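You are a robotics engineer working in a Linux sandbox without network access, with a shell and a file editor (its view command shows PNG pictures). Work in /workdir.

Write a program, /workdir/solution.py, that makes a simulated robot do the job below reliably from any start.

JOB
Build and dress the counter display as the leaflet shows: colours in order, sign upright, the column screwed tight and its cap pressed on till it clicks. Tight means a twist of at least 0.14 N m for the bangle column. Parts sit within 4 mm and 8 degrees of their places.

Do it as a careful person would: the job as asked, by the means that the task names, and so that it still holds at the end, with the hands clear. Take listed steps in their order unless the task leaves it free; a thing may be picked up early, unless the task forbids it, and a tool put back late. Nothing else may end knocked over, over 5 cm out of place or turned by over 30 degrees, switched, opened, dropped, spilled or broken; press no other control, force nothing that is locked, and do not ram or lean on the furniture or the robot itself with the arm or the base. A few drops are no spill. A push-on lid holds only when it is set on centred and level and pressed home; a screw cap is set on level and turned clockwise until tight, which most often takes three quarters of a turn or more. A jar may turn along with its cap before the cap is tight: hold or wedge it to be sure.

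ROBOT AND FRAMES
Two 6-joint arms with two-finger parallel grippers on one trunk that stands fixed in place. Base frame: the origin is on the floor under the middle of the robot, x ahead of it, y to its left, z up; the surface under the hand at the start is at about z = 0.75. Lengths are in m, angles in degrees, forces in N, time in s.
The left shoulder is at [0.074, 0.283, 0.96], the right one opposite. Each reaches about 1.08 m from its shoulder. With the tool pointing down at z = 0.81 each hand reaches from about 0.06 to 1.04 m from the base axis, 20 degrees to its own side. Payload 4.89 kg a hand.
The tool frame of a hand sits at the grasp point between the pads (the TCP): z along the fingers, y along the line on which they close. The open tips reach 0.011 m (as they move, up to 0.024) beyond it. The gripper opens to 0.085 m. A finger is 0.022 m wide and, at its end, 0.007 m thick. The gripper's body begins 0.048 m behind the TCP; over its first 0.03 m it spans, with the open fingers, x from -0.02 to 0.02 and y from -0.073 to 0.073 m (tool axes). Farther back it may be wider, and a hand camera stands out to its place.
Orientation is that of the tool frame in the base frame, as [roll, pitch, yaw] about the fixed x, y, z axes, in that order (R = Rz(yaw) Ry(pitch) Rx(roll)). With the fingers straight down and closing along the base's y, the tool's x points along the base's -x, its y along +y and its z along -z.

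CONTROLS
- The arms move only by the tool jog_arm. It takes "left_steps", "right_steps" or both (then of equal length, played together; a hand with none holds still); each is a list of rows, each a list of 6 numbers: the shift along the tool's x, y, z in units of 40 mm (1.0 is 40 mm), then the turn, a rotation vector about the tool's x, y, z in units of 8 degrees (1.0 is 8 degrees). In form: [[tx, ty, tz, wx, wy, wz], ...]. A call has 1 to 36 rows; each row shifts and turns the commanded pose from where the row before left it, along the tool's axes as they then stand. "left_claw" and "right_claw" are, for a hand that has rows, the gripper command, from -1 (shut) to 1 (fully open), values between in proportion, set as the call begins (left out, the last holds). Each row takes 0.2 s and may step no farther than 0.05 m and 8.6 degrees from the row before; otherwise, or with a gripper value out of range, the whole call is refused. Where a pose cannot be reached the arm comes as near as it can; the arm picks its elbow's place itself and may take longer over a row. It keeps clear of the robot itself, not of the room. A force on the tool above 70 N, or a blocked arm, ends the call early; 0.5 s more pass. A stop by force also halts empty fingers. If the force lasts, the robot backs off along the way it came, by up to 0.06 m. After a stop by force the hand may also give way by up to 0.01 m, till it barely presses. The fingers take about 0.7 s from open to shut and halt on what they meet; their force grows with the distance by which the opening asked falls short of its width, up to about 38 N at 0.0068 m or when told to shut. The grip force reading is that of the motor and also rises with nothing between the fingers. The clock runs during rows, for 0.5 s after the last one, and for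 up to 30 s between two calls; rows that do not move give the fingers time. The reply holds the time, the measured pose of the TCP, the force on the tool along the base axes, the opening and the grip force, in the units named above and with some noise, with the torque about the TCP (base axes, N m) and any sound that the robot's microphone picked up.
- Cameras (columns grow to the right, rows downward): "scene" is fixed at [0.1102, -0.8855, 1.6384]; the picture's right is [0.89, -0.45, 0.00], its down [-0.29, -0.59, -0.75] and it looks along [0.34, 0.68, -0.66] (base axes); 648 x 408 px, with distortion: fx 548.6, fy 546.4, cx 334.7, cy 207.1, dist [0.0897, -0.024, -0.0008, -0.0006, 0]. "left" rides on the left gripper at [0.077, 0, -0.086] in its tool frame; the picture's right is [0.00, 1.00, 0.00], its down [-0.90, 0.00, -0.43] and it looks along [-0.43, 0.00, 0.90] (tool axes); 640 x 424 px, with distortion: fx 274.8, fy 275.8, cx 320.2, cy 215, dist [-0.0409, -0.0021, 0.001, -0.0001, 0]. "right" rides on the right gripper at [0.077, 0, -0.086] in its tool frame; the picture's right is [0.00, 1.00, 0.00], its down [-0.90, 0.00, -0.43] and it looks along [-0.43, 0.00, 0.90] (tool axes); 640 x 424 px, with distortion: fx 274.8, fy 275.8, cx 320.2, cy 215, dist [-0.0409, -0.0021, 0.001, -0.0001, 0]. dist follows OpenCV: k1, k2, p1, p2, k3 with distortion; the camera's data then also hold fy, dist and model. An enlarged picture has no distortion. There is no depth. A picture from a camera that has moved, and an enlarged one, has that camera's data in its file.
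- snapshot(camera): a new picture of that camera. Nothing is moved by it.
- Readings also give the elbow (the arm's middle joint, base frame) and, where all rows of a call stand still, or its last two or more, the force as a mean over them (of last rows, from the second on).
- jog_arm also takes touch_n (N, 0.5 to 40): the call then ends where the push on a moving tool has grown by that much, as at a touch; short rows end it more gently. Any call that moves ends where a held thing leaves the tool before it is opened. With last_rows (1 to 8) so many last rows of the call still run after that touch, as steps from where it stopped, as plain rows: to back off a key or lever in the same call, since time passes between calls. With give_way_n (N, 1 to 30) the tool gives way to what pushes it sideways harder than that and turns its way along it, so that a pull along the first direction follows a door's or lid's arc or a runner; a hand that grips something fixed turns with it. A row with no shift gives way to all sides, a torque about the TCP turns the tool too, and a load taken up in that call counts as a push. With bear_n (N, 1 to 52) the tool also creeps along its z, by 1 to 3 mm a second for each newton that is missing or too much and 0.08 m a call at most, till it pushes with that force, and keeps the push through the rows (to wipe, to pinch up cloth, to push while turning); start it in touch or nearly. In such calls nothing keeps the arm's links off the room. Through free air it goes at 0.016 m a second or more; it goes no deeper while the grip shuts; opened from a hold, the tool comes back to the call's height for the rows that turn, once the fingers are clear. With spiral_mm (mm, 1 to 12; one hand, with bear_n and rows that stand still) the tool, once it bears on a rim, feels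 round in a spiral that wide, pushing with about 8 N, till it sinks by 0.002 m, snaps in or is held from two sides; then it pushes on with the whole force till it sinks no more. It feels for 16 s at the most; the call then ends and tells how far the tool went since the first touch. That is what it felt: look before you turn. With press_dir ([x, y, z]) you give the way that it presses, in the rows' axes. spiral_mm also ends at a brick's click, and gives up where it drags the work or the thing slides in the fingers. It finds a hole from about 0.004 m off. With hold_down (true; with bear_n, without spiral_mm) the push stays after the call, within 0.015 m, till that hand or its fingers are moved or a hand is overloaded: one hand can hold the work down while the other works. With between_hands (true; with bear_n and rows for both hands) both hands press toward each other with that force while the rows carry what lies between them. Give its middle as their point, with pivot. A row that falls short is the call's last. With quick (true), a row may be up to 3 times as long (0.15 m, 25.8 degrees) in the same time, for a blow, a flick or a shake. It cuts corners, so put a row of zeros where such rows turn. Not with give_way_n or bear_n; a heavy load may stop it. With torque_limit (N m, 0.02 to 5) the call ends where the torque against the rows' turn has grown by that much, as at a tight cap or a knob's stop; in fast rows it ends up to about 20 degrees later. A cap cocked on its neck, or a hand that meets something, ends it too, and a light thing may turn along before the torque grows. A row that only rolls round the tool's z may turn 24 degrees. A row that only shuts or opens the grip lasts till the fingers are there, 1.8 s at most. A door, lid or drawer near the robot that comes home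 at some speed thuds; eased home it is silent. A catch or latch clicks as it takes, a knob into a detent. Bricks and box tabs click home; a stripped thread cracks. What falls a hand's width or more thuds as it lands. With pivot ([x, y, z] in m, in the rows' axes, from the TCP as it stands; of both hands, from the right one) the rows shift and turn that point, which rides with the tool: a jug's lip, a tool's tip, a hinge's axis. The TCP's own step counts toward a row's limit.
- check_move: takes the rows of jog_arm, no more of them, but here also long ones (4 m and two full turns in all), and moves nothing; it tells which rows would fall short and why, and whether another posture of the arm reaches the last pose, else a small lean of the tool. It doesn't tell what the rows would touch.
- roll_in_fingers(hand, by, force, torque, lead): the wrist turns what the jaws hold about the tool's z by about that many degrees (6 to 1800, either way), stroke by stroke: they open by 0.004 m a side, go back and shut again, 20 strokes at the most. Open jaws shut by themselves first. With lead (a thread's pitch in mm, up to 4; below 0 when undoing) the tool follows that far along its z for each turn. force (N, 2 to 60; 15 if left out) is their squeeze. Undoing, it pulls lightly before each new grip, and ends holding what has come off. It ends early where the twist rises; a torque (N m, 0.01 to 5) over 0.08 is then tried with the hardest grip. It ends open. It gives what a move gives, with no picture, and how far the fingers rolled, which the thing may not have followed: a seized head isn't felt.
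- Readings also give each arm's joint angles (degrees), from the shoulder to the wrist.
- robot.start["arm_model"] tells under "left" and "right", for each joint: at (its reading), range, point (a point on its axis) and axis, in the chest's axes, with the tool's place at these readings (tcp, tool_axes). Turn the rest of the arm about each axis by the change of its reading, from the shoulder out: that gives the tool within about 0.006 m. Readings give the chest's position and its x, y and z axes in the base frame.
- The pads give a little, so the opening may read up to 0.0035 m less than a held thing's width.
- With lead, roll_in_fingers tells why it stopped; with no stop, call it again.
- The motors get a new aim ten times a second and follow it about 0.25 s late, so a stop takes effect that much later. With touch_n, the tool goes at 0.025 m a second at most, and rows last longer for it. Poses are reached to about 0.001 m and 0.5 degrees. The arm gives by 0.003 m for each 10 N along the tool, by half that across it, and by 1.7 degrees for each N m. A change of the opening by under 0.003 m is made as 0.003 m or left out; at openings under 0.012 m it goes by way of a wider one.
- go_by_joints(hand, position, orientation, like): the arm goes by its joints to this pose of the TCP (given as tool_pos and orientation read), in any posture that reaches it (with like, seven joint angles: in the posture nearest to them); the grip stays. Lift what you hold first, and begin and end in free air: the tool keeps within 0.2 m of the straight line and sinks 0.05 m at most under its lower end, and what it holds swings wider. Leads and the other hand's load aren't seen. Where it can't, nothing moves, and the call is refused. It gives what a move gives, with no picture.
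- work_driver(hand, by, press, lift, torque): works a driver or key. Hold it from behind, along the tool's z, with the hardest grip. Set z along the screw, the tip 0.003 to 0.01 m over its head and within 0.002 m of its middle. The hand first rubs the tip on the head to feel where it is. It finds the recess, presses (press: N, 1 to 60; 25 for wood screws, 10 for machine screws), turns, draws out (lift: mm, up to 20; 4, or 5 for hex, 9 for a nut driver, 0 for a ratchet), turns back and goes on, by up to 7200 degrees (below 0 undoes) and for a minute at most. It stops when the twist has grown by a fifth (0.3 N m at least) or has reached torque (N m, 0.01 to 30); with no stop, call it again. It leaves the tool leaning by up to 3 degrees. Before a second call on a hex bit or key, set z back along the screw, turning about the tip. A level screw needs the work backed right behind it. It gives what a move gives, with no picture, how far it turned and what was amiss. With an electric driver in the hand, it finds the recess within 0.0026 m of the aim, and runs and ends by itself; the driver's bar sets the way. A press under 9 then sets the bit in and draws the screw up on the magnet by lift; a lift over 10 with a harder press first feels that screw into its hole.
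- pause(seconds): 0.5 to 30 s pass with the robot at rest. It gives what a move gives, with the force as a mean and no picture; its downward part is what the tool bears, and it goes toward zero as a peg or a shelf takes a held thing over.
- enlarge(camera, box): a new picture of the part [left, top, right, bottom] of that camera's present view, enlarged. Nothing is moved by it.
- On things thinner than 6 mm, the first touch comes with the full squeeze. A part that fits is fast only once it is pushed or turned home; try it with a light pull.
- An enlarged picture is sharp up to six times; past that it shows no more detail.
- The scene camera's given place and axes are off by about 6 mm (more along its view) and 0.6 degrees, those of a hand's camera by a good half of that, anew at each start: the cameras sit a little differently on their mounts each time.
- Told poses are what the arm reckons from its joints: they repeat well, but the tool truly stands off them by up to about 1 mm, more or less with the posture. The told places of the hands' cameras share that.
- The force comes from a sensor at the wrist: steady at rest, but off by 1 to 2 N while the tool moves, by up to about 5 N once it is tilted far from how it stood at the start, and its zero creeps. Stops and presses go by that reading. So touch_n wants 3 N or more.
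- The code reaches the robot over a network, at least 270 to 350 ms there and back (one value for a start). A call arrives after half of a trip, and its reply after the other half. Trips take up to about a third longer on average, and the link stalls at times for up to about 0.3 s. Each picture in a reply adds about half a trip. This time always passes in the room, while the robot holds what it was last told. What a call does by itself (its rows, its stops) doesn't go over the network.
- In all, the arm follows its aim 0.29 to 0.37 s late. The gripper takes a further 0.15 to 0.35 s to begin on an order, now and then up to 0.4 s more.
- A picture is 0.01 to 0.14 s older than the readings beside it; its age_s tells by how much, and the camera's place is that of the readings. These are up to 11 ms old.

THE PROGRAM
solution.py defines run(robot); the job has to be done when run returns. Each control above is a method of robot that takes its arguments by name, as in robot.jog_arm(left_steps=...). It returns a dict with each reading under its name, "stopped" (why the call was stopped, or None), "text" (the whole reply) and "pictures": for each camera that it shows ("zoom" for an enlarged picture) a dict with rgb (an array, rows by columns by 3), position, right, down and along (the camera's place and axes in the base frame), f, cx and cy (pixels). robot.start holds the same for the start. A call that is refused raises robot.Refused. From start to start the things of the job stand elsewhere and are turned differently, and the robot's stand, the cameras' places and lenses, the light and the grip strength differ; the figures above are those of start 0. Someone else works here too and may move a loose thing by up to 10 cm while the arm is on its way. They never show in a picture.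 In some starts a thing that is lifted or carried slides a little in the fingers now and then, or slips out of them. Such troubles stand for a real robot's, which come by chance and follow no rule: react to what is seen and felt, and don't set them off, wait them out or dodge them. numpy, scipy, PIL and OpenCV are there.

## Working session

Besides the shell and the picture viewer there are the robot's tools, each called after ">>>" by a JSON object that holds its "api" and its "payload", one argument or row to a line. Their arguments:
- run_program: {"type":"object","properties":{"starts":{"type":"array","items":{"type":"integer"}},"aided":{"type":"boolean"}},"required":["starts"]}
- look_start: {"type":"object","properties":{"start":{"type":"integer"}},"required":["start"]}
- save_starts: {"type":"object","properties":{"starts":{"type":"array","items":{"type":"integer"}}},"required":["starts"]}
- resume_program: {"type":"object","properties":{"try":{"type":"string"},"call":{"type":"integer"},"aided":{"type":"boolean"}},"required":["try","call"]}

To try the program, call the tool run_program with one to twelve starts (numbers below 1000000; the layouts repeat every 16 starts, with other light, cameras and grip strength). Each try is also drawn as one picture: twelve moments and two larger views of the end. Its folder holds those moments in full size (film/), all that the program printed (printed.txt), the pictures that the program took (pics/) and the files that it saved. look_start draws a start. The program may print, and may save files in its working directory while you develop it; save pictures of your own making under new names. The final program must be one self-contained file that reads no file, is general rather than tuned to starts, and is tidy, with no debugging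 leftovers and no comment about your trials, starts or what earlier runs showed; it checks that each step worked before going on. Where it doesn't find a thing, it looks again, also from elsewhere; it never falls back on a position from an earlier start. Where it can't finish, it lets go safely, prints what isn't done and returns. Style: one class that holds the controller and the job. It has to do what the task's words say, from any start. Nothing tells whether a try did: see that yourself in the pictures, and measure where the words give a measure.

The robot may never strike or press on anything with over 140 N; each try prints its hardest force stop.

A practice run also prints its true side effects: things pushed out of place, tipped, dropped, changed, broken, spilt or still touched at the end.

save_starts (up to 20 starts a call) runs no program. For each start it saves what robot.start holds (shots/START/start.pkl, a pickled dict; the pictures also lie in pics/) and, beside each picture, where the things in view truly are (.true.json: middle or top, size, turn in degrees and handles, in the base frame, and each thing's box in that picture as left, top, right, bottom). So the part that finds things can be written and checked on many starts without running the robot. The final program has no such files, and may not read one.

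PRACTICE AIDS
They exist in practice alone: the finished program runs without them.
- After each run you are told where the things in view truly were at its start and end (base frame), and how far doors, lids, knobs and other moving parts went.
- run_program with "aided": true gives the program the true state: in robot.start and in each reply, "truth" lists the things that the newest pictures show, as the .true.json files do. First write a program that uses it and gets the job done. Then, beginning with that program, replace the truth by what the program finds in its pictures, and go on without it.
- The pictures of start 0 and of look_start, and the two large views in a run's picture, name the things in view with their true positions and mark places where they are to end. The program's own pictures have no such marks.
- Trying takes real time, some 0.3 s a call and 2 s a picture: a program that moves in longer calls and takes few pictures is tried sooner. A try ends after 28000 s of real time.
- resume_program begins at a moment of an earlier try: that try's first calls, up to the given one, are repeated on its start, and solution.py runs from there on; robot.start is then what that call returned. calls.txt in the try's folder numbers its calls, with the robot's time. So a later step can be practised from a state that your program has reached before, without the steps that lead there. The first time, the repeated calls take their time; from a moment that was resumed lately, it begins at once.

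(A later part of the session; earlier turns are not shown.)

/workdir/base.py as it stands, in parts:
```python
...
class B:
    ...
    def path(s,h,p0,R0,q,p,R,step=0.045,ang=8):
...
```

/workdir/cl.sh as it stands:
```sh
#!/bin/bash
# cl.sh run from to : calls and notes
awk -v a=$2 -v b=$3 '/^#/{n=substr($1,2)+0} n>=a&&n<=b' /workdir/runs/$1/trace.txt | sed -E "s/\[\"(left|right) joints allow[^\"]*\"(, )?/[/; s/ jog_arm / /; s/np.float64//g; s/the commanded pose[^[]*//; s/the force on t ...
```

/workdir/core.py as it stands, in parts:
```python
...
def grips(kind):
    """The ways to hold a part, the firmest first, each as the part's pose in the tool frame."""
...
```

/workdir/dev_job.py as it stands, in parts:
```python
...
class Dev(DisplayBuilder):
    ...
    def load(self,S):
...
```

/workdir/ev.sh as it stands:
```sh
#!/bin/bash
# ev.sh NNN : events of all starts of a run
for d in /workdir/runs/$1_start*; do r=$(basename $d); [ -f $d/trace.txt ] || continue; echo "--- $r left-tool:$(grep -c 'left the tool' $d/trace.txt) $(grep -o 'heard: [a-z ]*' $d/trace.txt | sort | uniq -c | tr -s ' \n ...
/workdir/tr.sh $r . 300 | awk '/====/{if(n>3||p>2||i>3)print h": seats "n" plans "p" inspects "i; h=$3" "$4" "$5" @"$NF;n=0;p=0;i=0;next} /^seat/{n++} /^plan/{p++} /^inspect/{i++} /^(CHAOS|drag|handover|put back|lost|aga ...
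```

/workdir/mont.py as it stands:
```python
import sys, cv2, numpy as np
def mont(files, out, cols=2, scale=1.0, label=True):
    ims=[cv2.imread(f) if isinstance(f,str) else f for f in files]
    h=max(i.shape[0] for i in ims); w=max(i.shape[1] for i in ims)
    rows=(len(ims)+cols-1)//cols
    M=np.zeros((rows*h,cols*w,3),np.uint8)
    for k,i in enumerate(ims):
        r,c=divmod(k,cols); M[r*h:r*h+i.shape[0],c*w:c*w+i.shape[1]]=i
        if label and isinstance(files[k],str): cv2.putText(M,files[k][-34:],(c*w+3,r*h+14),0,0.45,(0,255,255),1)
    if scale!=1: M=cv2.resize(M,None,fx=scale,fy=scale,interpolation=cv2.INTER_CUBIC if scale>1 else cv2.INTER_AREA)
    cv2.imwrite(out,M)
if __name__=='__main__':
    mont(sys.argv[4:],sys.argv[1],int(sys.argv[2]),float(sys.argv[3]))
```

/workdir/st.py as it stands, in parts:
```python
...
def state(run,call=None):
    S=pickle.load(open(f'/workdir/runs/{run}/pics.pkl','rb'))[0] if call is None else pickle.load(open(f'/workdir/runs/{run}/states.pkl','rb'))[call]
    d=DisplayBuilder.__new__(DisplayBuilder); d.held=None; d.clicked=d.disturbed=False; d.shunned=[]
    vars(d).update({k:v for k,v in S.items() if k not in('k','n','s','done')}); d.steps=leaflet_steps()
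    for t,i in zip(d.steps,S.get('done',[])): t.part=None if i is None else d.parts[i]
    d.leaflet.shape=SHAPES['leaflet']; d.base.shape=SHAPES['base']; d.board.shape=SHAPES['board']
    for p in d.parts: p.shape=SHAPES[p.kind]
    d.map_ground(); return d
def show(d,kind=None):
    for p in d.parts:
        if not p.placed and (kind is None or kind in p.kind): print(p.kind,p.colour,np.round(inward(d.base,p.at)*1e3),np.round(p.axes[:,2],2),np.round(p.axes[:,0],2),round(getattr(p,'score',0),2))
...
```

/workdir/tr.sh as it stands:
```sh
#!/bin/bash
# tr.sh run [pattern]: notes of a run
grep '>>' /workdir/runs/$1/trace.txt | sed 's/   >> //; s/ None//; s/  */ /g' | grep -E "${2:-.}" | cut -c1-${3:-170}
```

>>> {"api": "run_program", "payload": {
  "starts": [45,46,48,49,50,51],
  "aided": true
}}

```text
start 45: the program ran to its end; ended at 1240 s after 370 calls; force stops 0; side effects: none; picture: runs/033_start45/film.png
truly, at the start (base frame, m): short ring post middle [0.75, 0.202, 0.776], turned -19.0 degrees; resin ring middle [0.413, 0.077, 0.767], turned 85.0 degrees; medium ring post middle [0.701, 0.013, 0.795], turned 51.0 degrees; resin ring middle [0.397, -0.026, 0.767], turned -107.0 degrees; tall ring post middle [0.688, 0.339, 0.79], turned 132.0 degrees; resin ring middle [0.438, 0.31, 0.767], turned -48.0 degrees; medium ring post middle [0.764, 0.248, 0.761], turned 89.0 degrees; resin ring middle [0.484, 0.076, 0.767], turned 93.0 degrees; short ring post middle [0.705, 0.065, 0.788], turned 139.0 degrees; resin ring middle [0.38, 0.248, 0.755], turned 119.0 degrees; sign holder middle [0.61, 0.27, 0.812], turned -90.0 degrees; sign holder middle [0.61, 0.21, 0.812], turned -90.0 degrees; display sign middle [0.445, -0.05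, 0.794], turned -90.0 degrees; small resin bangle middle [0.506, -0.429, 0.766], turned -60.0 degrees; small resin bangle middle [0.426, -0.273, 0.769], turned 10.0 degrees; small resin bangle middle [0.588, -0.279, 0.769], turned 143.0 degrees
truly, at the end (base frame, m): short ring post middle [0.75, 0.202, 0.776], turned -19.0 degrees; resin ring middle [0.413, 0.077, 0.767], turned 85.0 degrees; medium ring post middle [0.701, 0.013, 0.795], turned 51.0 degrees; resin ring middle [0.397, -0.026, 0.767], turned -107.0 degrees; tall ring post middle [0.688, 0.339, 0.79], turned 132.0 degrees; resin ring middle [0.438, 0.31, 0.767], turned -48.0 degrees; medium ring post middle [0.764, 0.248, 0.761], turned 89.0 degrees; resin ring middle [0.484, 0.076, 0.767], turned 93.0 degrees; short ring post middle [0.705, 0.065, 0.788], turned 139.0 degrees; resin ring middle [0.38, 0.248, 0.755], turned 119.0 degrees; sign holder middle [0.61, 0.27, 0.812], turned -90.0 degrees; sign holder middle [0.516, 0.171, 0.769], turned -175.0 degrees; display sign middle [0.445, -0.05, 0.794], turned -90.0 degrees; small resin bangle middle [0.506, -0.429, 0.766], turned -60.0 degrees; small resin bangle middle [0.426, -0.273, 0.769], turned 10.0 degrees; small resin bangle middle [0.588, -0.279, 0.769], turned 143.0 degrees
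FAIL 0 the gold holder does not go into its place
calls 370 cpu 587 time 1240.3

start 46: the program ran to its end; ended at 2656 s after 1051 calls; force stops 0; side effects: none; picture: runs/033_start46/film.png
truly, at the start (base frame, m): short ring post middle [0.693, 0.201, 0.776], turned 19.0 degrees; resin ring middle [0.388, 0.299, 0.767], turned -78.0 degrees; medium ring post middle [0.654, 0.082, 0.795], turned -92.0 degrees; resin ring middle [0.346, 0.13, 0.767], turned 138.0 degrees; tall ring post middle [0.338, 0.198, 0.79], turned -24.0 degrees; resin ring middle [0.486, 0.21, 0.767], turned 3.0 degrees; medium ring post middle [0.703, 0.012, 0.771], turned -116.0 degrees; resin ring middle [0.44, 0.119, 0.767], turned -71.0 degrees; short ring post middle [0.56, 0.151, 0.79], turned -90.0 degrees; resin ring middle [0.363, 0.026, 0.767], turned -2.0 degrees; sign holder middle [0.56, 0.27, 0.812], turned -90.0 degrees; sign holder middle [0.56, 0.21, 0.812], turned -90.0 degrees; display sign middle [0.395, -0.05, 0.794], turned -90.0 degrees; small resin bangle middle [0.486, -0.437, 0.764], turned -59.0 degrees; small resin bangle middle [0.329, -0.24, 0.765], turned -131.0 degrees; small resin bangle middle [0.429, -0.342, 0.769], turned 8.0 degrees
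truly, at the end (base frame, m): short ring post middle [0.504, -0.1, 0.796], turned -2.0 degrees; resin ring middle [0.505, 0.076, 0.801], turned -34.0 degrees; medium ring post middle [0.504, 0.032, 0.803], turned -12.0 degrees; resin ring middle [0.505, 0.032, 0.815], turned -176.0 degrees; tall ring post middle [0.504, -0.012, 0.81], turned 56.0 degrees; resin ring middle [0.504, -0.012, 0.829], turned 0.0 degrees; medium ring post middle [0.504, -0.056, 0.803], turned -101.0 degrees; resin ring middle [0.504, -0.056, 0.815], turned -27.0 degrees; short ring post middle [0.505, 0.076, 0.796], turned -93.0 degrees; resin ring middle [0.504, -0.1, 0.801], turned -52.0 degrees; sign holder middle [0.589, -0.091, 0.818], turned -90.0 degrees; sign holder middle [0.59, 0.066, 0.818], turned -90.0 degrees; display sign middle [0.589, -0.012, 0.876], turned -90.0 degrees; small resin bangle middle [0.549, -0.156, 0.789], turned 30.0 degrees; small resin bangle middle [0.548, -0.156, 0.803], turned -133.0 degrees; small resin bangle middle [0.549, -0.157, 0.817], turned 11.0 degrees
DONE
calls 1051 cpu 411 time 2656.1

start 48: the program ran to its end; ended at 1929 s after 752 calls; force stops 0; side effects: none; picture: runs/033_start48/film.png
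truly, at the start (base frame, m): short ring post middle [0.754, 0.304, 0.788], turned 121.0 degrees; resin ring middle [0.695, 0.439, 0.755], turned 180.0 degrees; medium ring post middle [0.784, 0.223, 0.766], turned 24.0 degrees; resin ring middle [0.517, 0.189, 0.767], turned -147.0 degrees; tall ring post middle [0.527, 0.34, 0.802], turned -154.0 degrees; resin ring middle [0.634, 0.43, 0.761], turned 22.0 degrees; medium ring post middle [0.758, 0.106, 0.795], turned -136.0 degrees; resin ring middle [0.414, 0.202, 0.755], turned -85.0 degrees; short ring post middle [0.66, 0.251, 0.79], turned -90.0 degrees; resin ring middle [0.778, 0.412, 0.755], turned -86.0 degrees; sign holder middle [0.66, 0.37, 0.812], turned -90.0 degrees; sign holder middle [0.66, 0.31, 0.812], turned -90.0 degrees; display sign middle [0.495, 0.05, 0.794], turned -90.0 degrees; small resin bangle middle [0.62, -0.26, 0.769], turned -90.0 degrees; small resin bangle middle [0.461, -0.165, 0.769], turned -129.0 degrees; small resin bangle middle [0.54, -0.302, 0.769], turned 76.0 degrees
truly, at the end (base frame, m): short ring post middle [0.606, 0.0, 0.796], turned 109.0 degrees; resin ring middle [0.695, 0.439, 0.755], turned 180.0 degrees; medium ring post middle [0.528, -0.049, 0.774], turned -89.0 degrees; resin ring middle [0.517, 0.189, 0.767], turned -147.0 degrees; tall ring post middle [0.527, 0.34, 0.802], turned -154.0 degrees; resin ring middle [0.635, 0.431, 0.761], turned 24.0 degrees; medium ring post middle [0.606, 0.132, 0.803], turned 41.0 degrees; resin ring middle [0.414, 0.202, 0.755], turned -85.0 degrees; short ring post middle [0.605, 0.176, 0.796], turned -84.0 degrees; resin ring middle [0.778, 0.412, 0.755], turned -86.0 degrees; sign holder middle [0.691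, 0.01, 0.818], turned -89.0 degrees; sign holder middle [0.691, 0.166, 0.818], turned -90.0 degrees; display sign middle [0.691, 0.089, 0.876], turned -90.0 degrees; small resin bangle middle [0.651, -0.056, 0.789], turned -91.0 degrees; small resin bangle middle [0.651, -0.056, 0.803], turned -128.0 degrees; small resin bangle middle [0.651, -0.055, 0.817], turned 79.0 degrees
           ~~~~~~~~~~~~^^
Refused: row 1 steps farther than a row can; nothing moved

calls 752 cpu 367 time 1928.2

start 49: the program ran to its end; ended at 2742 s after 1068 calls; force stops 0; side effects: none; picture: runs/033_start49/film.png
truly, at the start (base frame, m): short ring post middle [0.565, 0.237, 0.79], turned -90.0 degrees; resin ring middle [0.461, 0.249, 0.767], turned 97.0 degrees; medium ring post middle [0.662, 0.243, 0.783], turned -33.0 degrees; resin ring middle [0.31, 0.294, 0.767], turned -97.0 degrees; tall ring post middle [0.401, 0.299, 0.802], turned 77.0 degrees; resin ring middle [0.281, 0.205, 0.755], turned 6.0 degrees; medium ring post middle [0.614, 0.139, 0.795], turned 172.0 degrees; resin ring middle [0.342, 0.129, 0.767], turned -161.0 degrees; short ring post middle [0.609, 0.084, 0.788], turned -131.0 degrees; resin ring middle [0.435, 0.171, 0.767], turned -141.0 degrees; sign holder middle [0.51, 0.27, 0.812], turned -90.0 degrees; sign holder middle [0.51, 0.21, 0.812], turned -90.0 degrees; display sign middle [0.345, -0.05, 0.794], turned -90.0 degrees; small resin bangle middle [0.47, -0.36, 0.769], turned -90.0 degrees; small resin bangle middle [0.287, -0.209, 0.766], turned -84.0 degrees; small resin bangle middle [0.322, -0.328, 0.769], turned 116.0 degrees
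truly, at the end (base frame, m): short ring post middle [0.456, -0.1, 0.796], turned -79.0 degrees; resin ring middle [0.456, 0.075, 0.801], turned 135.0 degrees; medium ring post middle [0.456, -0.057, 0.803], turned 17.0 degrees; resin ring middle [0.457, 0.031, 0.815], turned -55.0 degrees; tall ring post middle [0.456, -0.013, 0.81], turned 124.0 degrees; medium ring post middle [0.456, 0.032, 0.803], turned -147.0 degrees; resin ring middle [0.342, 0.129, 0.767], turned -161.0 degrees; short ring post middle [0.456, 0.075, 0.796], turned -45.0 degrees; resin ring middle [0.435, 0.171, 0.767], turned -141.0 degrees; sign holder middle [0.541, -0.091, 0.818], turned -90.0 degrees; sign holder middle [0.541, 0.065, 0.818], turned -90.0 degrees; display sign middle [0.541, -0.012, 0.876], turned 90.0 degrees; small resin bangle middle [0.501, -0.157, 0.789], turned -94.0 degrees; small resin bangle middle [0.501, -0.157, 0.803], turned -78.0 degrees; small resin bangle middle [0.501, -0.157, 0.817], turned 121.0 degrees; small resin bangle middle [0.5, -0.157, 0.831], turned 96.0 degrees
FAIL 16 the green ring is not to be found
calls 1068 cpu 454 time 2741.0

start 50: the program ran to its end; ended at 3428 s after 1390 calls; force stops 0; side effects: none; picture: runs/033_start50/film.png
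truly, at the start (base frame, m): short ring post middle [0.515, 0.294, 0.79], turned -75.0 degrees; resin ring middle [0.527, 0.413, 0.767], turned -71.0 degrees; medium ring post middle [0.556, 0.277, 0.795], turned -70.0 degrees; resin ring middle [0.32, 0.251, 0.767], turned 142.0 degrees; tall ring post middle [0.378, 0.242, 0.802], turned -167.0 degrees; resin ring middle [0.239, 0.299, 0.763], turned 60.0 degrees; medium ring post middle [0.6, 0.302, 0.783], turned 150.0 degrees; resin ring middle [0.251, 0.127, 0.767], turned 131.0 degrees; short ring post middle [0.55, 0.163, 0.788], turned -84.0 degrees; resin ring middle [0.267, 0.196, 0.767], turned 141.0 degrees; sign holder middle [0.46, 0.37, 0.812], turned -90.0 degrees; sign holder middle [0.46, 0.31, 0.812], turned -90.0 degrees; display sign middle [0.295, 0.05, 0.794], turned -90.0 degrees; small resin bangle middle [0.314, -0.186, 0.769], turned -89.0 degrees; small resin bangle middle [0.238, -0.159, 0.767], turned -93.0 degrees; small resin bangle middle [0.263, -0.27, 0.769], turned -11.0 degrees
truly, at the end (base frame, m): short ring post middle [0.407, -0.002, 0.796], turned -68.0 degrees; resin ring middle [0.404, 0.175, 0.801], turned -83.0 degrees; medium ring post middle [0.405, 0.13, 0.803], turned -119.0 degrees; resin ring middle [0.405, 0.131, 0.815], turned 93.0 degrees; tall ring post middle [0.406, 0.087, 0.81], turned 146.0 degrees; resin ring middle [0.405, 0.087, 0.829], turned 61.0 degrees; medium ring post middle [0.407, 0.042, 0.803], turned 106.0 degrees; resin ring middle [0.406, 0.042, 0.815], turned 132.0 degrees; short ring post middle [0.404, 0.174, 0.796], turned 54.0 degrees; resin ring middle [0.406, -0.002, 0.801], turned 94.0 degrees; sign holder middle [0.493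, 0.01, 0.818], turned -89.0 degrees; sign holder middle [0.489, 0.166, 0.818], turned -89.0 degrees; display sign middle [0.491, 0.09, 0.876], turned 91.0 degrees; small resin bangle middle [0.454, -0.056, 0.789], turned -79.0 degrees; small resin bangle middle [0.455, -0.057, 0.803], turned -88.0 degrees; small resin bangle middle [0.453, -0.057, 0.817], turned -15.0 degrees
DONE
calls 1390 cpu 468 time 3428.0

start 51: the program ran to its end; ended at 1590 s after 510 calls; force stops 0; side effects: none; picture: runs/033_start51/film.png
truly, at the start (base frame, m): short ring post middle [0.661, 0.045, 0.788], turned 10.0 degrees; resin ring middle [0.339, -0.008, 0.763], turned 27.0 degrees; medium ring post middle [0.678, 0.285, 0.783], turned 169.0 degrees; resin ring middle [0.333, 0.271, 0.763], turned -94.0 degrees; tall ring post middle [0.635, 0.399, 0.763], turned 0.0 degrees; resin ring middle [0.337, 0.21, 0.762], turned 121.0 degrees; medium ring post middle [0.648, 0.234, 0.795], turned -13.0 degrees; resin ring middle [0.506, 0.389, 0.755], turned 5.0 degrees; short ring post middle [0.645, 0.152, 0.788], turned -3.0 degrees; resin ring middle [0.402, 0.359, 0.767], turned 69.0 degrees; sign holder middle [0.56, 0.32, 0.812], turned -90.0 degrees; sign holder middle [0.56, 0.26, 0.812], turned -90.0 degrees; display sign middle [0.395, 0.0, 0.794], turned -90.0 degrees; small resin bangle middle [0.34, -0.166, 0.767], turned 115.0 degrees; small resin bangle middle [0.369, -0.336, 0.769], turned 136.0 degrees; small resin bangle middle [0.486, -0.34, 0.769], turned -135.0 degrees
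truly, at the end (base frame, m): short ring post middle [0.661, 0.045, 0.788], turned 10.0 degrees; resin ring middle [0.339, -0.008, 0.763], turned 25.0 degrees; medium ring post middle [0.678, 0.285, 0.783], turned 169.0 degrees; resin ring middle [0.333, 0.271, 0.763], turned -94.0 degrees; tall ring post middle [0.635, 0.399, 0.763], turned 0.0 degrees; resin ring middle [0.336, 0.21, 0.762], turned 121.0 degrees; medium ring post middle [0.648, 0.234, 0.795], turned -13.0 degrees; resin ring middle [0.506, 0.389, 0.755], turned 5.0 degrees; short ring post middle [0.645, 0.152, 0.788], turned -3.0 degrees; sign holder middle [0.59, 0.115, 0.818], turned -90.0 degrees; sign holder middle [0.465, 0.22, 0.769], turned -177.0 degrees; display sign middle [0.395, 0.0, 0.794], turned -90.0 degrees; small resin bangle middle [0.339, -0.166, 0.767], turned 115.0 degrees; small resin bangle middle [0.369, -0.336, 0.769], turned 136.0 degrees; small resin bangle middle [0.486, -0.34, 0.769], turned -135.0 degrees; small resin bangle middle [0.479, -0.219, 0.769], turned -113.0 degrees
FAIL 1 the gold holder does not go into its place
calls 510 cpu 646 time 1590.0
```

```bash
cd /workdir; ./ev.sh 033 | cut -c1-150
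```

```text
--- 033_start45 left-tool:0 
0 holder gold @67: CHAOS drop 14 15 [ 45. 114. 60.]
0 holder gold @67: lost
- - - @134: FAIL the gold holder does not go into its place
- - - @134: seats 13 plans 13 inspects 13
--- 033_start46 left-tool:0  1 heard: snap 2 heard: thud 
0 holder gold @67: CHAOS drop 14 15 [ 46. 115. 61.]
2 sign wine @120: CHAOS drop 3 16 [-150. 0. 123.]
2 sign wine @120: lost
- - - @188: seats 1 plans 1 inspects 4
3 column white @225: seats 2 plans 2 inspects 4
8 cap gold @461: CHAOS drop 6 16 [ 56. -259. 92.]
8 cap gold @461: lost
- - - @528: seats 1 plans 1 inspects 4
12 medium post @650: CHAOS drop 9 24 [115. 47. 172.]
12 medium post @650: lost
- - - @717: seats 2 plans 2 inspects 7
13 tall post @780: CHAOS drop 9 19 [-114. 130. 123.]
13 tall post @780: lost
- - - @848: seats 1 plans 1 inspects 7
- - - @1022: seats 0 plans 0 inspects 6
--- 033_start48 left-tool:2  1 heard: snap 1 heard: thud 
2 sign wine @125: CHAOS drop 10 16 [-11. 26. 151.]
2 sign wine @125: lost
3 column white @224: lost
- - - @289: seats 2 plans 2 inspects 5
7 bangle black @494: CHAOS drop 5 10 [ -17. -188. 101.]
7 bangle black @494: lost
9 short post @636: seats 4 plans 1 inspects 2
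12 medium post @721: CHAOS drop 14 26 [-140. -102. 95.]
12 medium post @721: FAIL ^^^^^^^^^^^^^^^^^^^^^^^^^^^^^^^^^^^^^^^
--- 033_start49 left-tool:0  1 heard: snap 2 heard: thud 
2 sign wine @120: CHAOS drop 25 32 [ 20. 32. 152.]
2 sign wine @120: lost
3 column white @222: seats 2 plans 2 inspects 4
4 bangle teal @336: CHAOS drop 10 15 [ 1. -135. 90.]
4 bangle teal @336: lost
9 short post @543: CHAOS drop 12 20 [-39. 124. 174.]
9 short post @543: lost
stock 18
- - - @610: again 19
- - - @610: spiral [-1.2 -3.8 19.5]
- - - @610: again 18
- - - @610: seats 27 plans 1 inspects 3
10 short post @707: seats 3 plans 1 inspects 5
16 ring green @886: CHAOS drop 4 18 [-216. 255. 89.]
16 ring green @886: lost
stock 18
- - - @951: FAIL the green ring is not to be found
--- 033_start50 left-tool:0  1 heard: snap 3 heard: thud 
2 sign wine @118: CHAOS drop 15 16 [ 45. 36. 130.]
2 sign wine @118: again 35
2 sign wine @118: spiral [-0.3 1.3 35.6]
2 sign wine @118: again 35
2 sign wine @118: spiral [ 1. -3.1 35.4]
2 sign wine @118: again 34
2 sign wine @118: seats 41 plans 2 inspects 4
3 column white @272: CHAOS drop 11 13 [ 5. -107. 59.]
3 column white @272: again 24
3 column white @272: spiral [ 0.1 -3.6 23.8]
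3 column white @272: again 24
3 column white @272: spiral [-2.5 0.7 24.1]
3 column white @272: again 23
3 column white @272: seats 45 plans 3 inspects 5
4 bangle teal @507: CHAOS drop 5 15 [-115. -216. 91.]
4 bangle teal @507: lost
5 bangle yellow @605: CHAOS drop 5 13 [-140. -184. 92.]
5 bangle yellow @605: lost
10 short post @853: CHAOS drop 21 25 [-40. -51. 94.]
10 short post @853: lost
14 ring red @1016: CHAOS drop 14 25 [ 8. 213. 89.]
14 ring red @1016: lost
- - - @1082: seats 1 plans 1 inspects 8
17 ring blue @1217: CHAOS drop 9 15 [-84. 18. 89.]
17 ring blue @1217: lost
- - - @1283: seats 1 plans 1 inspects 8
- - - @1362: seats 0 plans 0 inspects 6
--- 033_start51 left-tool:0  1 heard: thud 
0 holder gold @66: CHAOS drop 5 15 [ 22. 231. 132.]
0 holder gold @66: lost
stock 18
- - - @133: again 26
- - - @133: spiral [ 0.5 -3. 26.7]
- - - @133: again 26
- - - @133: spiral [ 5.1 0.3 11.9]
- - - @133: again 26
- - - @133: seats 40 plans 1 inspects 2
1 holder gold @252: FAIL the gold holder does not go into its place
1 holder gold @252: seats 14 plans 14 inspects 14
```

```bash
cd /workdir; ./tr.sh 033_start45 'plan|inspect|off' 170 | head -14;  ./tr.sh 033_start51 'plan|inspect|off|seat|held|again|spiral|stock' 190 | sed -n '1,24p'; cat > t_h2.py <<'E'
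from st import *
d=state('033_start45'); show(d,'holder')
part=[p for p in d.parts if p.kind=='holder' and abs(p.axes[2,2])<0.5][0]; step=d.steps[0]
print(part.axes)
for g in grips('holder'):
    if 30<=g.lean<=60: print(g.lean,g.at*1e3,round(g.cost,2),g.axes[:,0].round(2),g.axes[:,2].round(2)); 
E
export OMP_NUM_THREADS=1 OPENBLAS_NUM_THREADS=1; python3 t_h2.py | awk 'NR<16 || NR%25==0'
```

```text
inspect holder gold s0.62 tilt0.0 moved[-0.23 0.1 -0.63] err[-0.08 0.26 -0.63] t0
off [-30.2 145.3 -5.2] 0.0
plan ('left', True, 0, 0.0, 0.4, 12, 12, 0.0)
inspect holder gold s0.60 tilt89.0 moved[0.46 0.33 0.13] err[ 0.02 0.12 -0.82] t90
off [-21.1 -58.8 -29.1] 89.0
plan ('right', False, 90, 3.2, 3.4, 12, 12, 0.0)
inspect holder gold s0.58 tilt89.2 moved[-0.57 -0.14 0.18] err[-0.13 0.17 -0.31] t90
off [-125.2 105.2 -48.5] 89.2
plan ('left', False, 90, 3.2, 3.2, 12, 12, 0.0)
inspect holder gold s0.60 tilt89.2 moved[ 0.02 0.41 -0.27] err[ 0.1 0.46 -0.46] t90
off [-124. 105.5 -48.7] 89.2
plan ('left', False, 90, 3.2, 3.2, 12, 12, 0.0)
inspect holder gold s0.57 tilt89.7 moved[-0.24 0.57 -0.79] err[-0.62 0.05 -0.5 ] t90
off [-124.7 105.1 -48.7] 89.7
stock 19 [('black', 'bangle', 0.49), ('red', 'ring', 0.4), ('blue', 'ring', 0.49), ('gold', 'holder', 0.49), ('white', 'tall post', 0.46)]
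inspect holder gold s0.63 tilt0.0 moved[ 0.29 -0.04 0.04] err[0.34 0.62 0.04] t0
off [-29.7 145.2 -6. ] 0.0
plan ('left', True, 0, 0.0, 0.4, 12, 12, 0.0)
stock 18 [('red', 'ring', 0.37), ('green', 'ring', 0.48)]
inspect holder gold s0.62 tilt0.0 moved[-0.16 0.38 0.01] err[0.37 0.57 0.01] t0
off [-29.7 205.2 -6. ] 0.0
plan ('left', True, 0, 0.0, 0.0, 12, 12, 0.0)
held holder gold s0.46 tilt0.1 err[ 0.61 0.8 -0.4 ] t0 [-0.06 0. -0. ] 0.0 [0.69 0.49 0.33 0.37 0.37 0.33 0.35 0.38]
seat [ 0.1 -0.6 25.6]
seat [ 1.6 0.1 26. ]
seat [-1.1 1.1 25.7]
seat [ 0.2 -1.7 25.7]
seat [ 0.3 1.3 25.7]
seat [-1.3 -0. 25.9]
seat [ 0.6 -0.7 25.8]
seat [ 1.4 1.1 25.7]
seat [-0.8 0.8 25.7]
seat [-0.7 -1.4 25.9]
seat [ 0.6 1.5 25.6]
seat [-1.6 -1. 25.8]
seat [ 1.9 -0.9 25.7]
again 26
held holder gold s0.51 tilt0.1 err[ 0.89 0.39 -0. ] t0 [-0.23 0. -0. ] 0.0 [0.59 0.39 0.39 0.47 0.46 0.32 0.39 0.35]
holder gold [ 15. 320.  31.] [-0. -0.  1.] [ 1.   -0.01  0.  ] 0.54
holder gold [-79. 220. -12.] [-1. -0. -0.] [-0.  1.  0.] 0.58
[[-0.0026  0.0022 -1.    ]
 [ 1.      0.0035 -0.0026]
 [ 0.0035 -1.     -0.0022]]
30 [1.3077 0.     7.096 ] 0.75 [-0.87  0.   -0.5 ] [ 0.5   0.   -0.87]
30 [1.3077 0.     7.096 ] 0.75 [-0.  1. -0.] [ 0.5   0.   -0.87]
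30 [-1.3077  0.      7.096 ] 0.75 [-0.87  0.    0.5 ] [-0.5   0.   -0.87]
30 [-1.3077  0.      7.096 ] 0.75 [-0.  1.  0.] [-0.5   0.   -0.87]
30 [ 1.9231  0.     12.6918] 0.8 [-0.87  0.    0.5 ] [-0.5   0.   -0.87]
30 [ 1.9231  0.     12.6918] 0.8 [-0.  1.  0.] [-0.5   0.   -0.87]
30 [-1.9231  0.     12.6918] 0.8 [-0.87  0.   -0.5 ] [ 0.5   0.   -0.87]
30 [-1.9231  0.     12.6918] 0.8 [-0.  1. -0.] [ 0.5   0.   -0.87]
30 [4.5385 0.     1.5001] 0.83 [-0.87  0.   -0.5 ] [ 0.5   0.   -0.87]
30 [4.5385 0.     1.5001] 0.83 [-0.  1. -0.] [ 0.5   0.   -0.87]
30 [-1.8462  0.     11.2877] 0.89 [-0.  1.  0.] [-0.5   0.   -0.87]
30 [8.3077 0.     0.096 ] 1.04 [-0.87  0.   -0.5 ] [ 0.5   0.   -0.87]
30 [4.8077 0.     7.096 ] 1.16 [-0.  1. -0.] [ 0.5   0.   -0.87]
30 [ 4.8846  0.     23.8835] 1.28 [-0.87  0.    0.5 ] [-0.5   0.   -0.87]
30 [ 8.1154  0.     29.4794] 1.36 [-0.  1.  0.] [-0.5   0.   -0.87]
30 [14.5     0.     -9.6916] 1.44 [-0.87  0.   -0.5 ] [ 0.5   0.   -0.87]
30 [-14.5769   0.      40.6711] 1.54 [-0.  1. -0.] [ 0.5   0.   -0.87]
30 [14.3077  0.     42.267 ] 1.63 [-0.87  0.    0.5 ] [-0.5   0.   -0.87]
45 [-4.3891  0.     18.8744] 1.71 [-0.  1. -0.] [ 0.71  0.   -0.71]
30 [-4.6154  0.     29.4794] 1.81 [-0.87  0.   -0.5 ] [ 0.5   0.   -0.87]
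30 [-17.8077   0.      46.267 ] 1.87 [-0.  1. -0.] [ 0.5   0.   -0.87]
60 [-2.3982  0.     15.8699] 1.91 [-0.5   0.   -0.87] [ 0.87  0.   -0.5 ]
45 [-3.6799  0.     14.3054] 1.96 [-0.  1.  0.] [-0.71  0.   -0.71]
45 [ 0.8891  0.     18.8744] 1.99 [-0.71  0.    0.71] [-0.71  0.   -0.71]
45 [8.2489 0.     9.7365] 2.05 [-0.  1. -0.] [ 0.71  0.   -0.71]
60 [ 7.9941  0.     22.1007] 2.12 [-0.5   0.    0.87] [-0.87  0.   -0.5 ]
45 [10.0271  0.     28.0124] 2.16 [-0.  1.  0.] [-0.71  0.   -0.71]
45 [-14.5961   0.      32.5814] 2.24 [-0.71  0.   -0.71] [ 0.71  0.   -0.71]
60 [-19.1858   0.      28.5622] 2.29 [-0.  1. -0.] [ 0.87  0.   -0.5 ]
60 [ 7.3893  0.     13.1776] 2.33 [-0.5   0.   -0.87] [ 0.87  0.   -0.5 ]
60 [-9.3982  0.     22.8699] 2.37 [-0.  1. -0.] [ 0.87  0.   -0.5 ]
30 [-21.0385   0.      51.8628] 2.44 [-0.87  0.   -0.5 ] [ 0.5   0.   -0.87]
60 [-0.3024  0.     19.6391] 2.48 [-0.  1. -0.] [ 0.87  0.   -0.5 ]
45 [-11.0961   0.      32.5814] 2.52 [-0.71  0.   -0.71] [ 0.71  0.   -0.71]
45 [ 25.4558   0.     -10.9705] 2.57 [-0.  1. -0.] [ 0.71  0.   -0.71]
30 [18.2692  0.     -4.0958] 2.63 [-0.87  0.   -0.5 ] [ 0.5   0.   -0.87]
45 [-20.2341   0.      41.7194] 2.69 [-0.  1. -0.] [ 0.71  0.   -0.71]
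60 [-17.0899   0.      29.3315] 2.73 [-0.5   0.   -0.87] [ 0.87  0.   -0.5 ]
30 [-24.       0.      56.0545] 2.78 [-0.  1. -0.] [ 0.5   0.   -0.87]
60 [ 7.9941  0.     26.1007] 2.85 [-0.5   0.    0.87] [-0.87  0.   -0.5 ]
60 [-19.9852   0.       9.9468] 2.93 [-0.  1.  0.] [-0.87  0.   -0.5 ]
60 [19.1858  0.     32.5622] 3.01 [-0.5   0.    0.87] [-0.87  0.   -0.5 ]
30 [-24.2692   0.      57.4587] 3.05 [-0.  1. -0.] [ 0.5   0.   -0.87]
30 [27.7692  0.     57.4587] 3.17 [-0.87  0.    0.5 ] [-0.5   0.   -0.87]
45 [-33.9411   0.      51.4264] 3.25 [-0.  1. -0.] [ 0.71  0.   -0.71]
60 [41.5692  0.     41.4853] 3.3 [-0.5   0.    0.87] [-0.87  0.   -0.5 ]
60 [42.9734  0.     42.2545] 3.68 [-0.  1.  0.] [-0.87  0.   -0.5 ]
```

```bash
cd /workdir; for d in runs/0[123]*_start*; do [ -f $d/trace.txt ] || continue; awk -v r=$(basename $d) '/==== step/{s=$0} /CHAOS/{c=NR} /left the tool/{if(NR-c>4){sub(/ *>> ==== step/,"",s); print r,s,$1,$4,$5,$6,$7,$8,$9,$10,$11}}' $d/trace.txt; done | cut -c1-170; ./cl.sh 033_start48 744 760 260 | tail -12
```

```text
019_start17  0 holder gold call 0 #12 15 {} p=[0.5413, 0.0642, 0.9156] F=[0.3, 0.1, -0.1]
019_start19  13 tall post white call 402 #413 23 {} p=[0.5051, 0.2969, 0.8948] F=[0.4, 0.3, 0.4]
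023_start25  2 sign wine call 114 #128 13 {} p=[0.5796, -0.0266, 0.9091] F=[0.3, 0.2, 0.0]
023_start30  2 sign wine call 115 #129 13 {} p=[0.4164, -0.0465, 0.909] F=[-0.2, 0.3, 0.0]
027_start20  2 sign wine call 118 #352 18 {} p=[0.392, 0.0335, 0.9213] F=[1.6, -0.4, 1.6]
027_start29  2 sign wine call 114 #217 3 {'right_claw': 0.28} p=[0.573, 0.0196, 0.8051] F=[-0.3, 0.5,
027_start31  3 column white call 560 #653 18 {'touch_n': 10} p=[0.4046, 0.2899, 0.8205] F=[-0.6, 0.7,
030_start36  3 column white call 147 #174 28 {} p=[0.6331, -0.2867, 0.8977] F=[0.1, 0.9, -1.0]
031_start38  2 sign wine call 121 #207 22 {} p=[0.5454, 0.1342, 0.9138] F=[-0.1, -0.1, -0.1]
031_start38  2 sign wine call 121 #274 22 {} p=[0.5452, 0.0418, 0.9169] F=[0.1, 0.1, 0.0]
031_start39  2 sign wine call 124 #235 14 {} p=[0.5445, -0.0021, 0.8173] F=[0.3, -0.1, 0.7]
031_start42  2 sign wine call 119 #133 10 {} p=[0.5852, 0.0265, 0.9376] F=[-0.4, 0.5, -0.5]
031_start42  2 sign wine call 119 #642 22 {} p=[0.5951, 0.0356, 0.9327] F=[-1.0, -0.7, -0.4]
032_start38  2 sign wine call 120 #134 10 {} p=[0.5198, 0.0746, 0.9367] F=[-0.3, 0.3, 0.4]
033_start48  3 column white call 224 #237 24 {} p=[0.7547, -0.1852, 0.8949] F=[0.9, 0.7, -1.2]
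033_start48  12 medium post white call 721 #751 14 {} p=[0.5024, -0.05, 0.8912] F=[1.2, -0.7, -0.6]
   >> FAIL ^^^^^^^^^^^^^^^^^^^^^^^^^^^^^^^^^^^^^^^
  File "solution.py",line 529,in drive
    reply = self.robot.jog_arm(**{hand + "_steps": rows[first:first + 36]},**grip,**options)
  File "solution.py",line 1852,in f
    s.n+=1; rep=getattr(s.r,k)(**a); s.last.update({x:y for x,y in rep.items() if x!=pictures})
                ~~~~~~~~~~~~~~^^^^^
           ~~~~~~~~~~~~^^
Refused: row 1 steps farther than a row can; nothing moved
```

```bash
cd /workdir; ls runs/033_start51/pics | grep png | awk -F_ '$1>=100 && $1<=185' | tr '\n' ' '; ./cl.sh 033_start51 78 92 170 | cut -c1-170; python3 - <<'E'
import pickle,sys
sys.path.insert(0,'/workdir')
from core import *
print(sorted(pickle.load(open('/workdir/runs/033_start51/states.pkl','rb'))), sorted(pickle.load(open('/workdir/runs/033_start49/states.pkl','rb'))))
E
```

```text
105_left.png 107_left.png 110_left.png 112_left.png 114_left.png 118_left.png 120_left.png 122_left.png 125_left.png 127_left.png 129_left.png 131_left.png 134_left.png 136_left.png 139_right.png 142_right.png 144_right.png 146_right.png 148_right.png 150_right.png 153_right.png 156_right.png 158_right.png 160_right.png 164_zoom.png 166_zoom.png 169_zoom.png 176_left.png 177_zoom.png #78 left 5 p=[0.5665,0.2301,0.9194] F=[0.0,0.8,-0.4] M=[-0.11,0.02,-0.01] w=0.014 g=31.0
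   >> CHAOS drop 5 15 [ 22. 231. 132.]
#79 left 3 {c-0.48} p=[0.5844,0.1424,0.9191] F=[0.2,0.9,-0.2] M=[-0.12,0.06,-0.02] w=0.0221 g=0.0  [heard: thud]
#80 left 3 {c-0.91} p=[0.5844,0.1424,0.9191] F=[0.2,0.8,0.4] M=[-0.1,0.05,-0.02] w=0.0036 g=0.0
   >> lost
#81 left 3 {c-0.46} p=[0.5844,0.1425,0.9191] F=[0.5,0.7,0.3] M=[-0.09,0.1,-0.01] w=0.0227 g=0.0
#82 left 8 p=[0.5843,0.1428,0.9642] F=[0.4,0.5,0.1] M=[-0.08,0.07,0.0] w=0.0227 g=0.0
#83 left 18 {c1.0} p=[0.5509,-0.0011,0.9751] F=[0.0,0.8,0.1] M=[-0.11,0.01,0.03] w=0.0851 g=0.0
   >> base 0.74 [-0.05 -0.46  0.  ] 0.03
#85 left 15 {c1.0} p=[0.553,-0.0461,0.9388] F=[0.2,0.4,0.3] M=[-0.05,0.05,-0.02] w=0.0851 g=0.1
#87 left 15 {c1.0} p=[0.4992,-0.0006,0.9392] F=[0.3,0.2,0.0] M=[-0.02,0.04,-0.01] w=0.0851 g=0.1
#89 left 15 {c1.0} p=[0.5535,0.0453,0.9392] F=[-0.1,0.6,0.3] M=[-0.08,-0.02,0.0] w=0.0851 g=0.0
#91 left 15 {c1.0} p=[0.4022,0.1,0.9449] F=[0.2,0.3,0.7] M=[-0.01,0.01,0.01] w=0.0851 g=0.0
[66, 133, 248, 252, 275, 294, 312, 330, 348, 366, 384, 402, 420, 438, 456, 474, 492, 510] [67, 89, 93, 116, 120, 193, 216, 222, 239, 262, 332, 336, 407, 412, 429, 452, 456, 477, 481, 502, 506, 528, 539, 543, 617, 703, 707, 750, 754, 777, 781, 803, 807, 833, 837, 858, 862, 882, 886, 978]
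```

```bash
cd /workdir; P=runs/033_start51/pics; python3 mont.py v/a.png 3 0.8 $P/105_left.png $P/107_left.png $P/110_left.png $P/112_left.png $P/122_left.png $P/176_left.png; ls runs/033_start49/pics | grep png | awk -F_ '$1>=700 && $1<=860' | tr '\n' ' '
```

```text
719_left.png 720_zoom.png 752_left.png 753_zoom.png 761_left.png 763_zoom.png 765_zoom.png 768_zoom.png 770_zoom.png 772_zoom.png 774_zoom.png 776_zoom.png 778_zoom.png 780_left.png 782_left.png 784_left.png 786_zoom.png 788_zoom.png 791_zoom.png 798_right.png 799_zoom.png 810_right.png 812_zoom.png 814_zoom.png 817_zoom.png 819_zoom.png 822_zoom.png 828_left.png 829_zoom.png 838_left.png 840_zoom.png 842_zoom.png 844_zoom.png 846_zoom.png 849_zoom.png 855_left.png 856_zoom.png 
```

View /workdir/v/a.png

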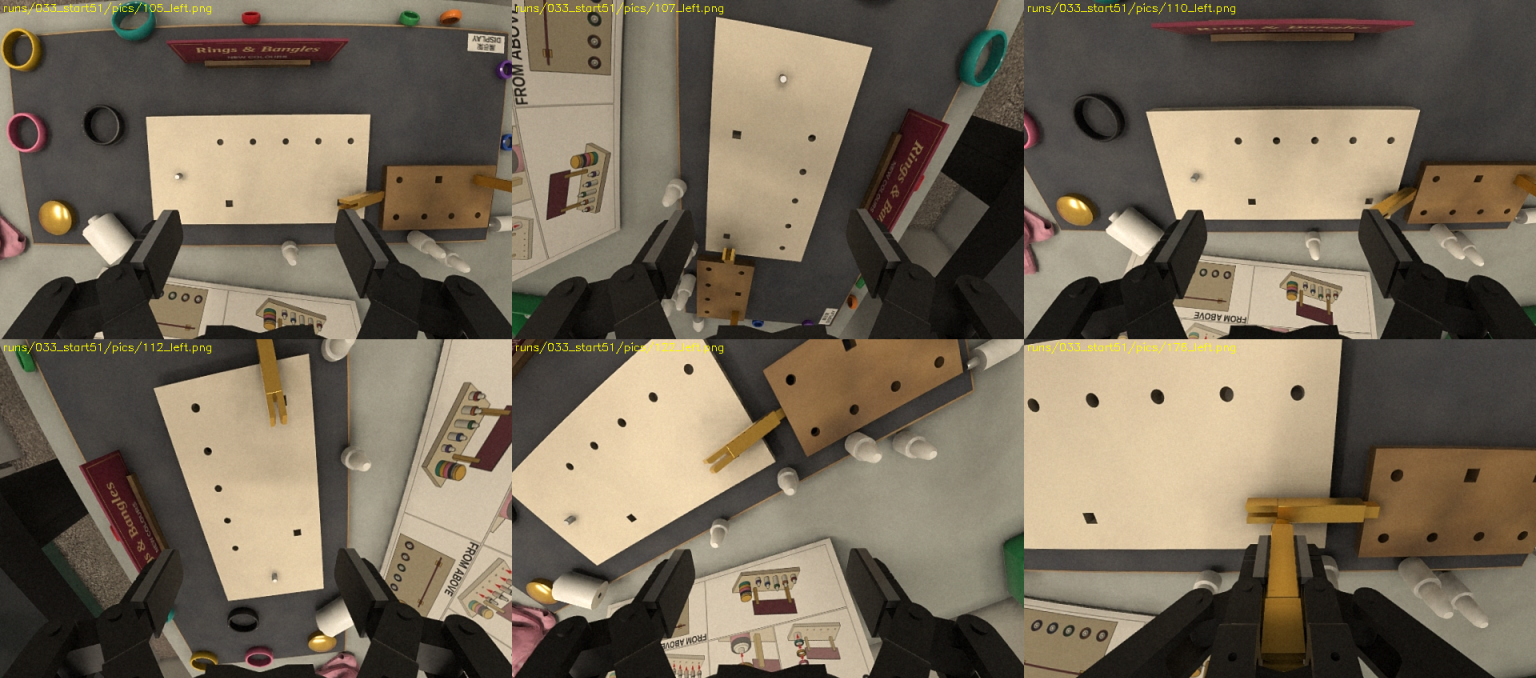

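```bash
cd /workdir; ls runs/033_start49/pics | grep png | awk -F_ '$1>=560 && $1<=720' | sed 's/.png//' | tr '\n' ' '; ./cl.sh 033_start49 548 640 130 | grep '>>' | cut -c1-190 | head -24; head -c 600 runs/033_start49/calls.txt
```

```text
561_zoom 564_zoom 567_zoom 573_right 574_zoom 581_right 583_zoom 586_zoom 593_right 595_zoom 597_zoom 599_zoom 601_zoom 604_zoom 616_left 619_left 621_left 623_left 625_left 627_left 630_left 632_left 634_left 636_left 638_left 640_left 642_left 644_left 647_right 649_right 651_right 654_right 656_right 658_right 660_right 662_right 664_right 666_right 668_zoom 670_zoom 673_zoom 676_zoom 679_zoom 682_zoom 689_left 690_zoom 719_left 720_zoom    >> last short post white s0.71 tilt0.0 moved[ 0.59 -0.28  0.  ] err[0.58 0.6  0.  ] t0
   >> CHAOS drop 12 20 [-39. 124. 174.]
   >> lost
   >> truth sign ([0.541,-0.012,0.877],0,90.0) at 561
   >> base 0.81 [ 0.25 -0.49  0.  ] 0.04
   >> stock 18 [(green,ring,0.48)]
   >> ==== review - - - call 610
   >> fits [0.8,0.97,0.29,0.96,0.62,0.55]
   >> inspect sign wine s0.81 tilt0.0 moved[ 0.73  0.1  -0.1 ] err[-0.11  0.33 -0.67] t0
   >> ink 0.662
   >> off [ 0.7  0.1 -0.1] 0.0
   >> advance call 617
   >> fits [0.8,0.95]
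   >> inspect short post white s0.80 tilt0.0 moved[-0.08  0.69  0.01] err[0.35 0.81 0.01] t0
   >> off [109.9 161.6  -5.9] 0.0
   >> plan (left,True,0,0.7,0.7,9,8,0.0)
   >> last short post white s0.79 tilt0.0 moved[ 0.11 -0.03  0.  ] err[0.45 0.78 0.  ] t0
   >> holes [1 2 3] [[0.91,-0.6],[0.95,-0.6],[0.93,-0.65]]
   >> truth sign ([0.541,-0.012,0.876],0,90.0) at 633
   >> held short post white s0.22 tilt13.6  [ 1.82 -0.   -0.25] 13.7 [0.32 0.3  0.26 0.17 0.3  0.29 0.33 0.23]
   >> seat [-1.  -0.2 18.5]
   >> seat [-0.5  0.4 18.4]
   >> seat [-0.3  0.3 18.2]
1 2.3 s jog_arm
2 4.5 s jog_arm
3 4.9 s snapshot
4 8.2 s jog_arm
5 11.7 s jog_arm
6 12.1 s snapshot
7 15.9 s jog_arm
8 16.4 s snapshot
9 19.9 s jog_arm
10 20.3 s snapshot
11 27.3 s jog_arm
12 27.8 s snapshot
13 31.5 s jog_arm
14 31.8 s snapshot
15 35.7 s jog_arm
16 39.0 s jog_arm
17 39.4 s snapshot
18 43.2 s jog_arm
19 43.6 s snapshot
20 47.1 s jog_arm
21 47.5 s snapshot
22 54.6 s jog_arm
23 55.0 s snapshot
24 58.7 s jog_arm
25 59.1 s snapshot
26 64.9 s jog_arm
27 65.3 s snapshot
28 68.2 s jog_arm
29 68.5 s snapshot
30 71.2 s jog_arm
31 71.6 s snapshot
32 74.3 s jog_arm
33 74.8 s snapshot
34 7
```

```bash
cd /workdir; P=runs/033_start49/pics; python3 mont.py v/a.png 3 0.8 $P/616_left.png $P/619_left.png $P/621_left.png $P/630_left.png $P/689_left.png $P/690_zoom.png
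```

```text
(no output)
```

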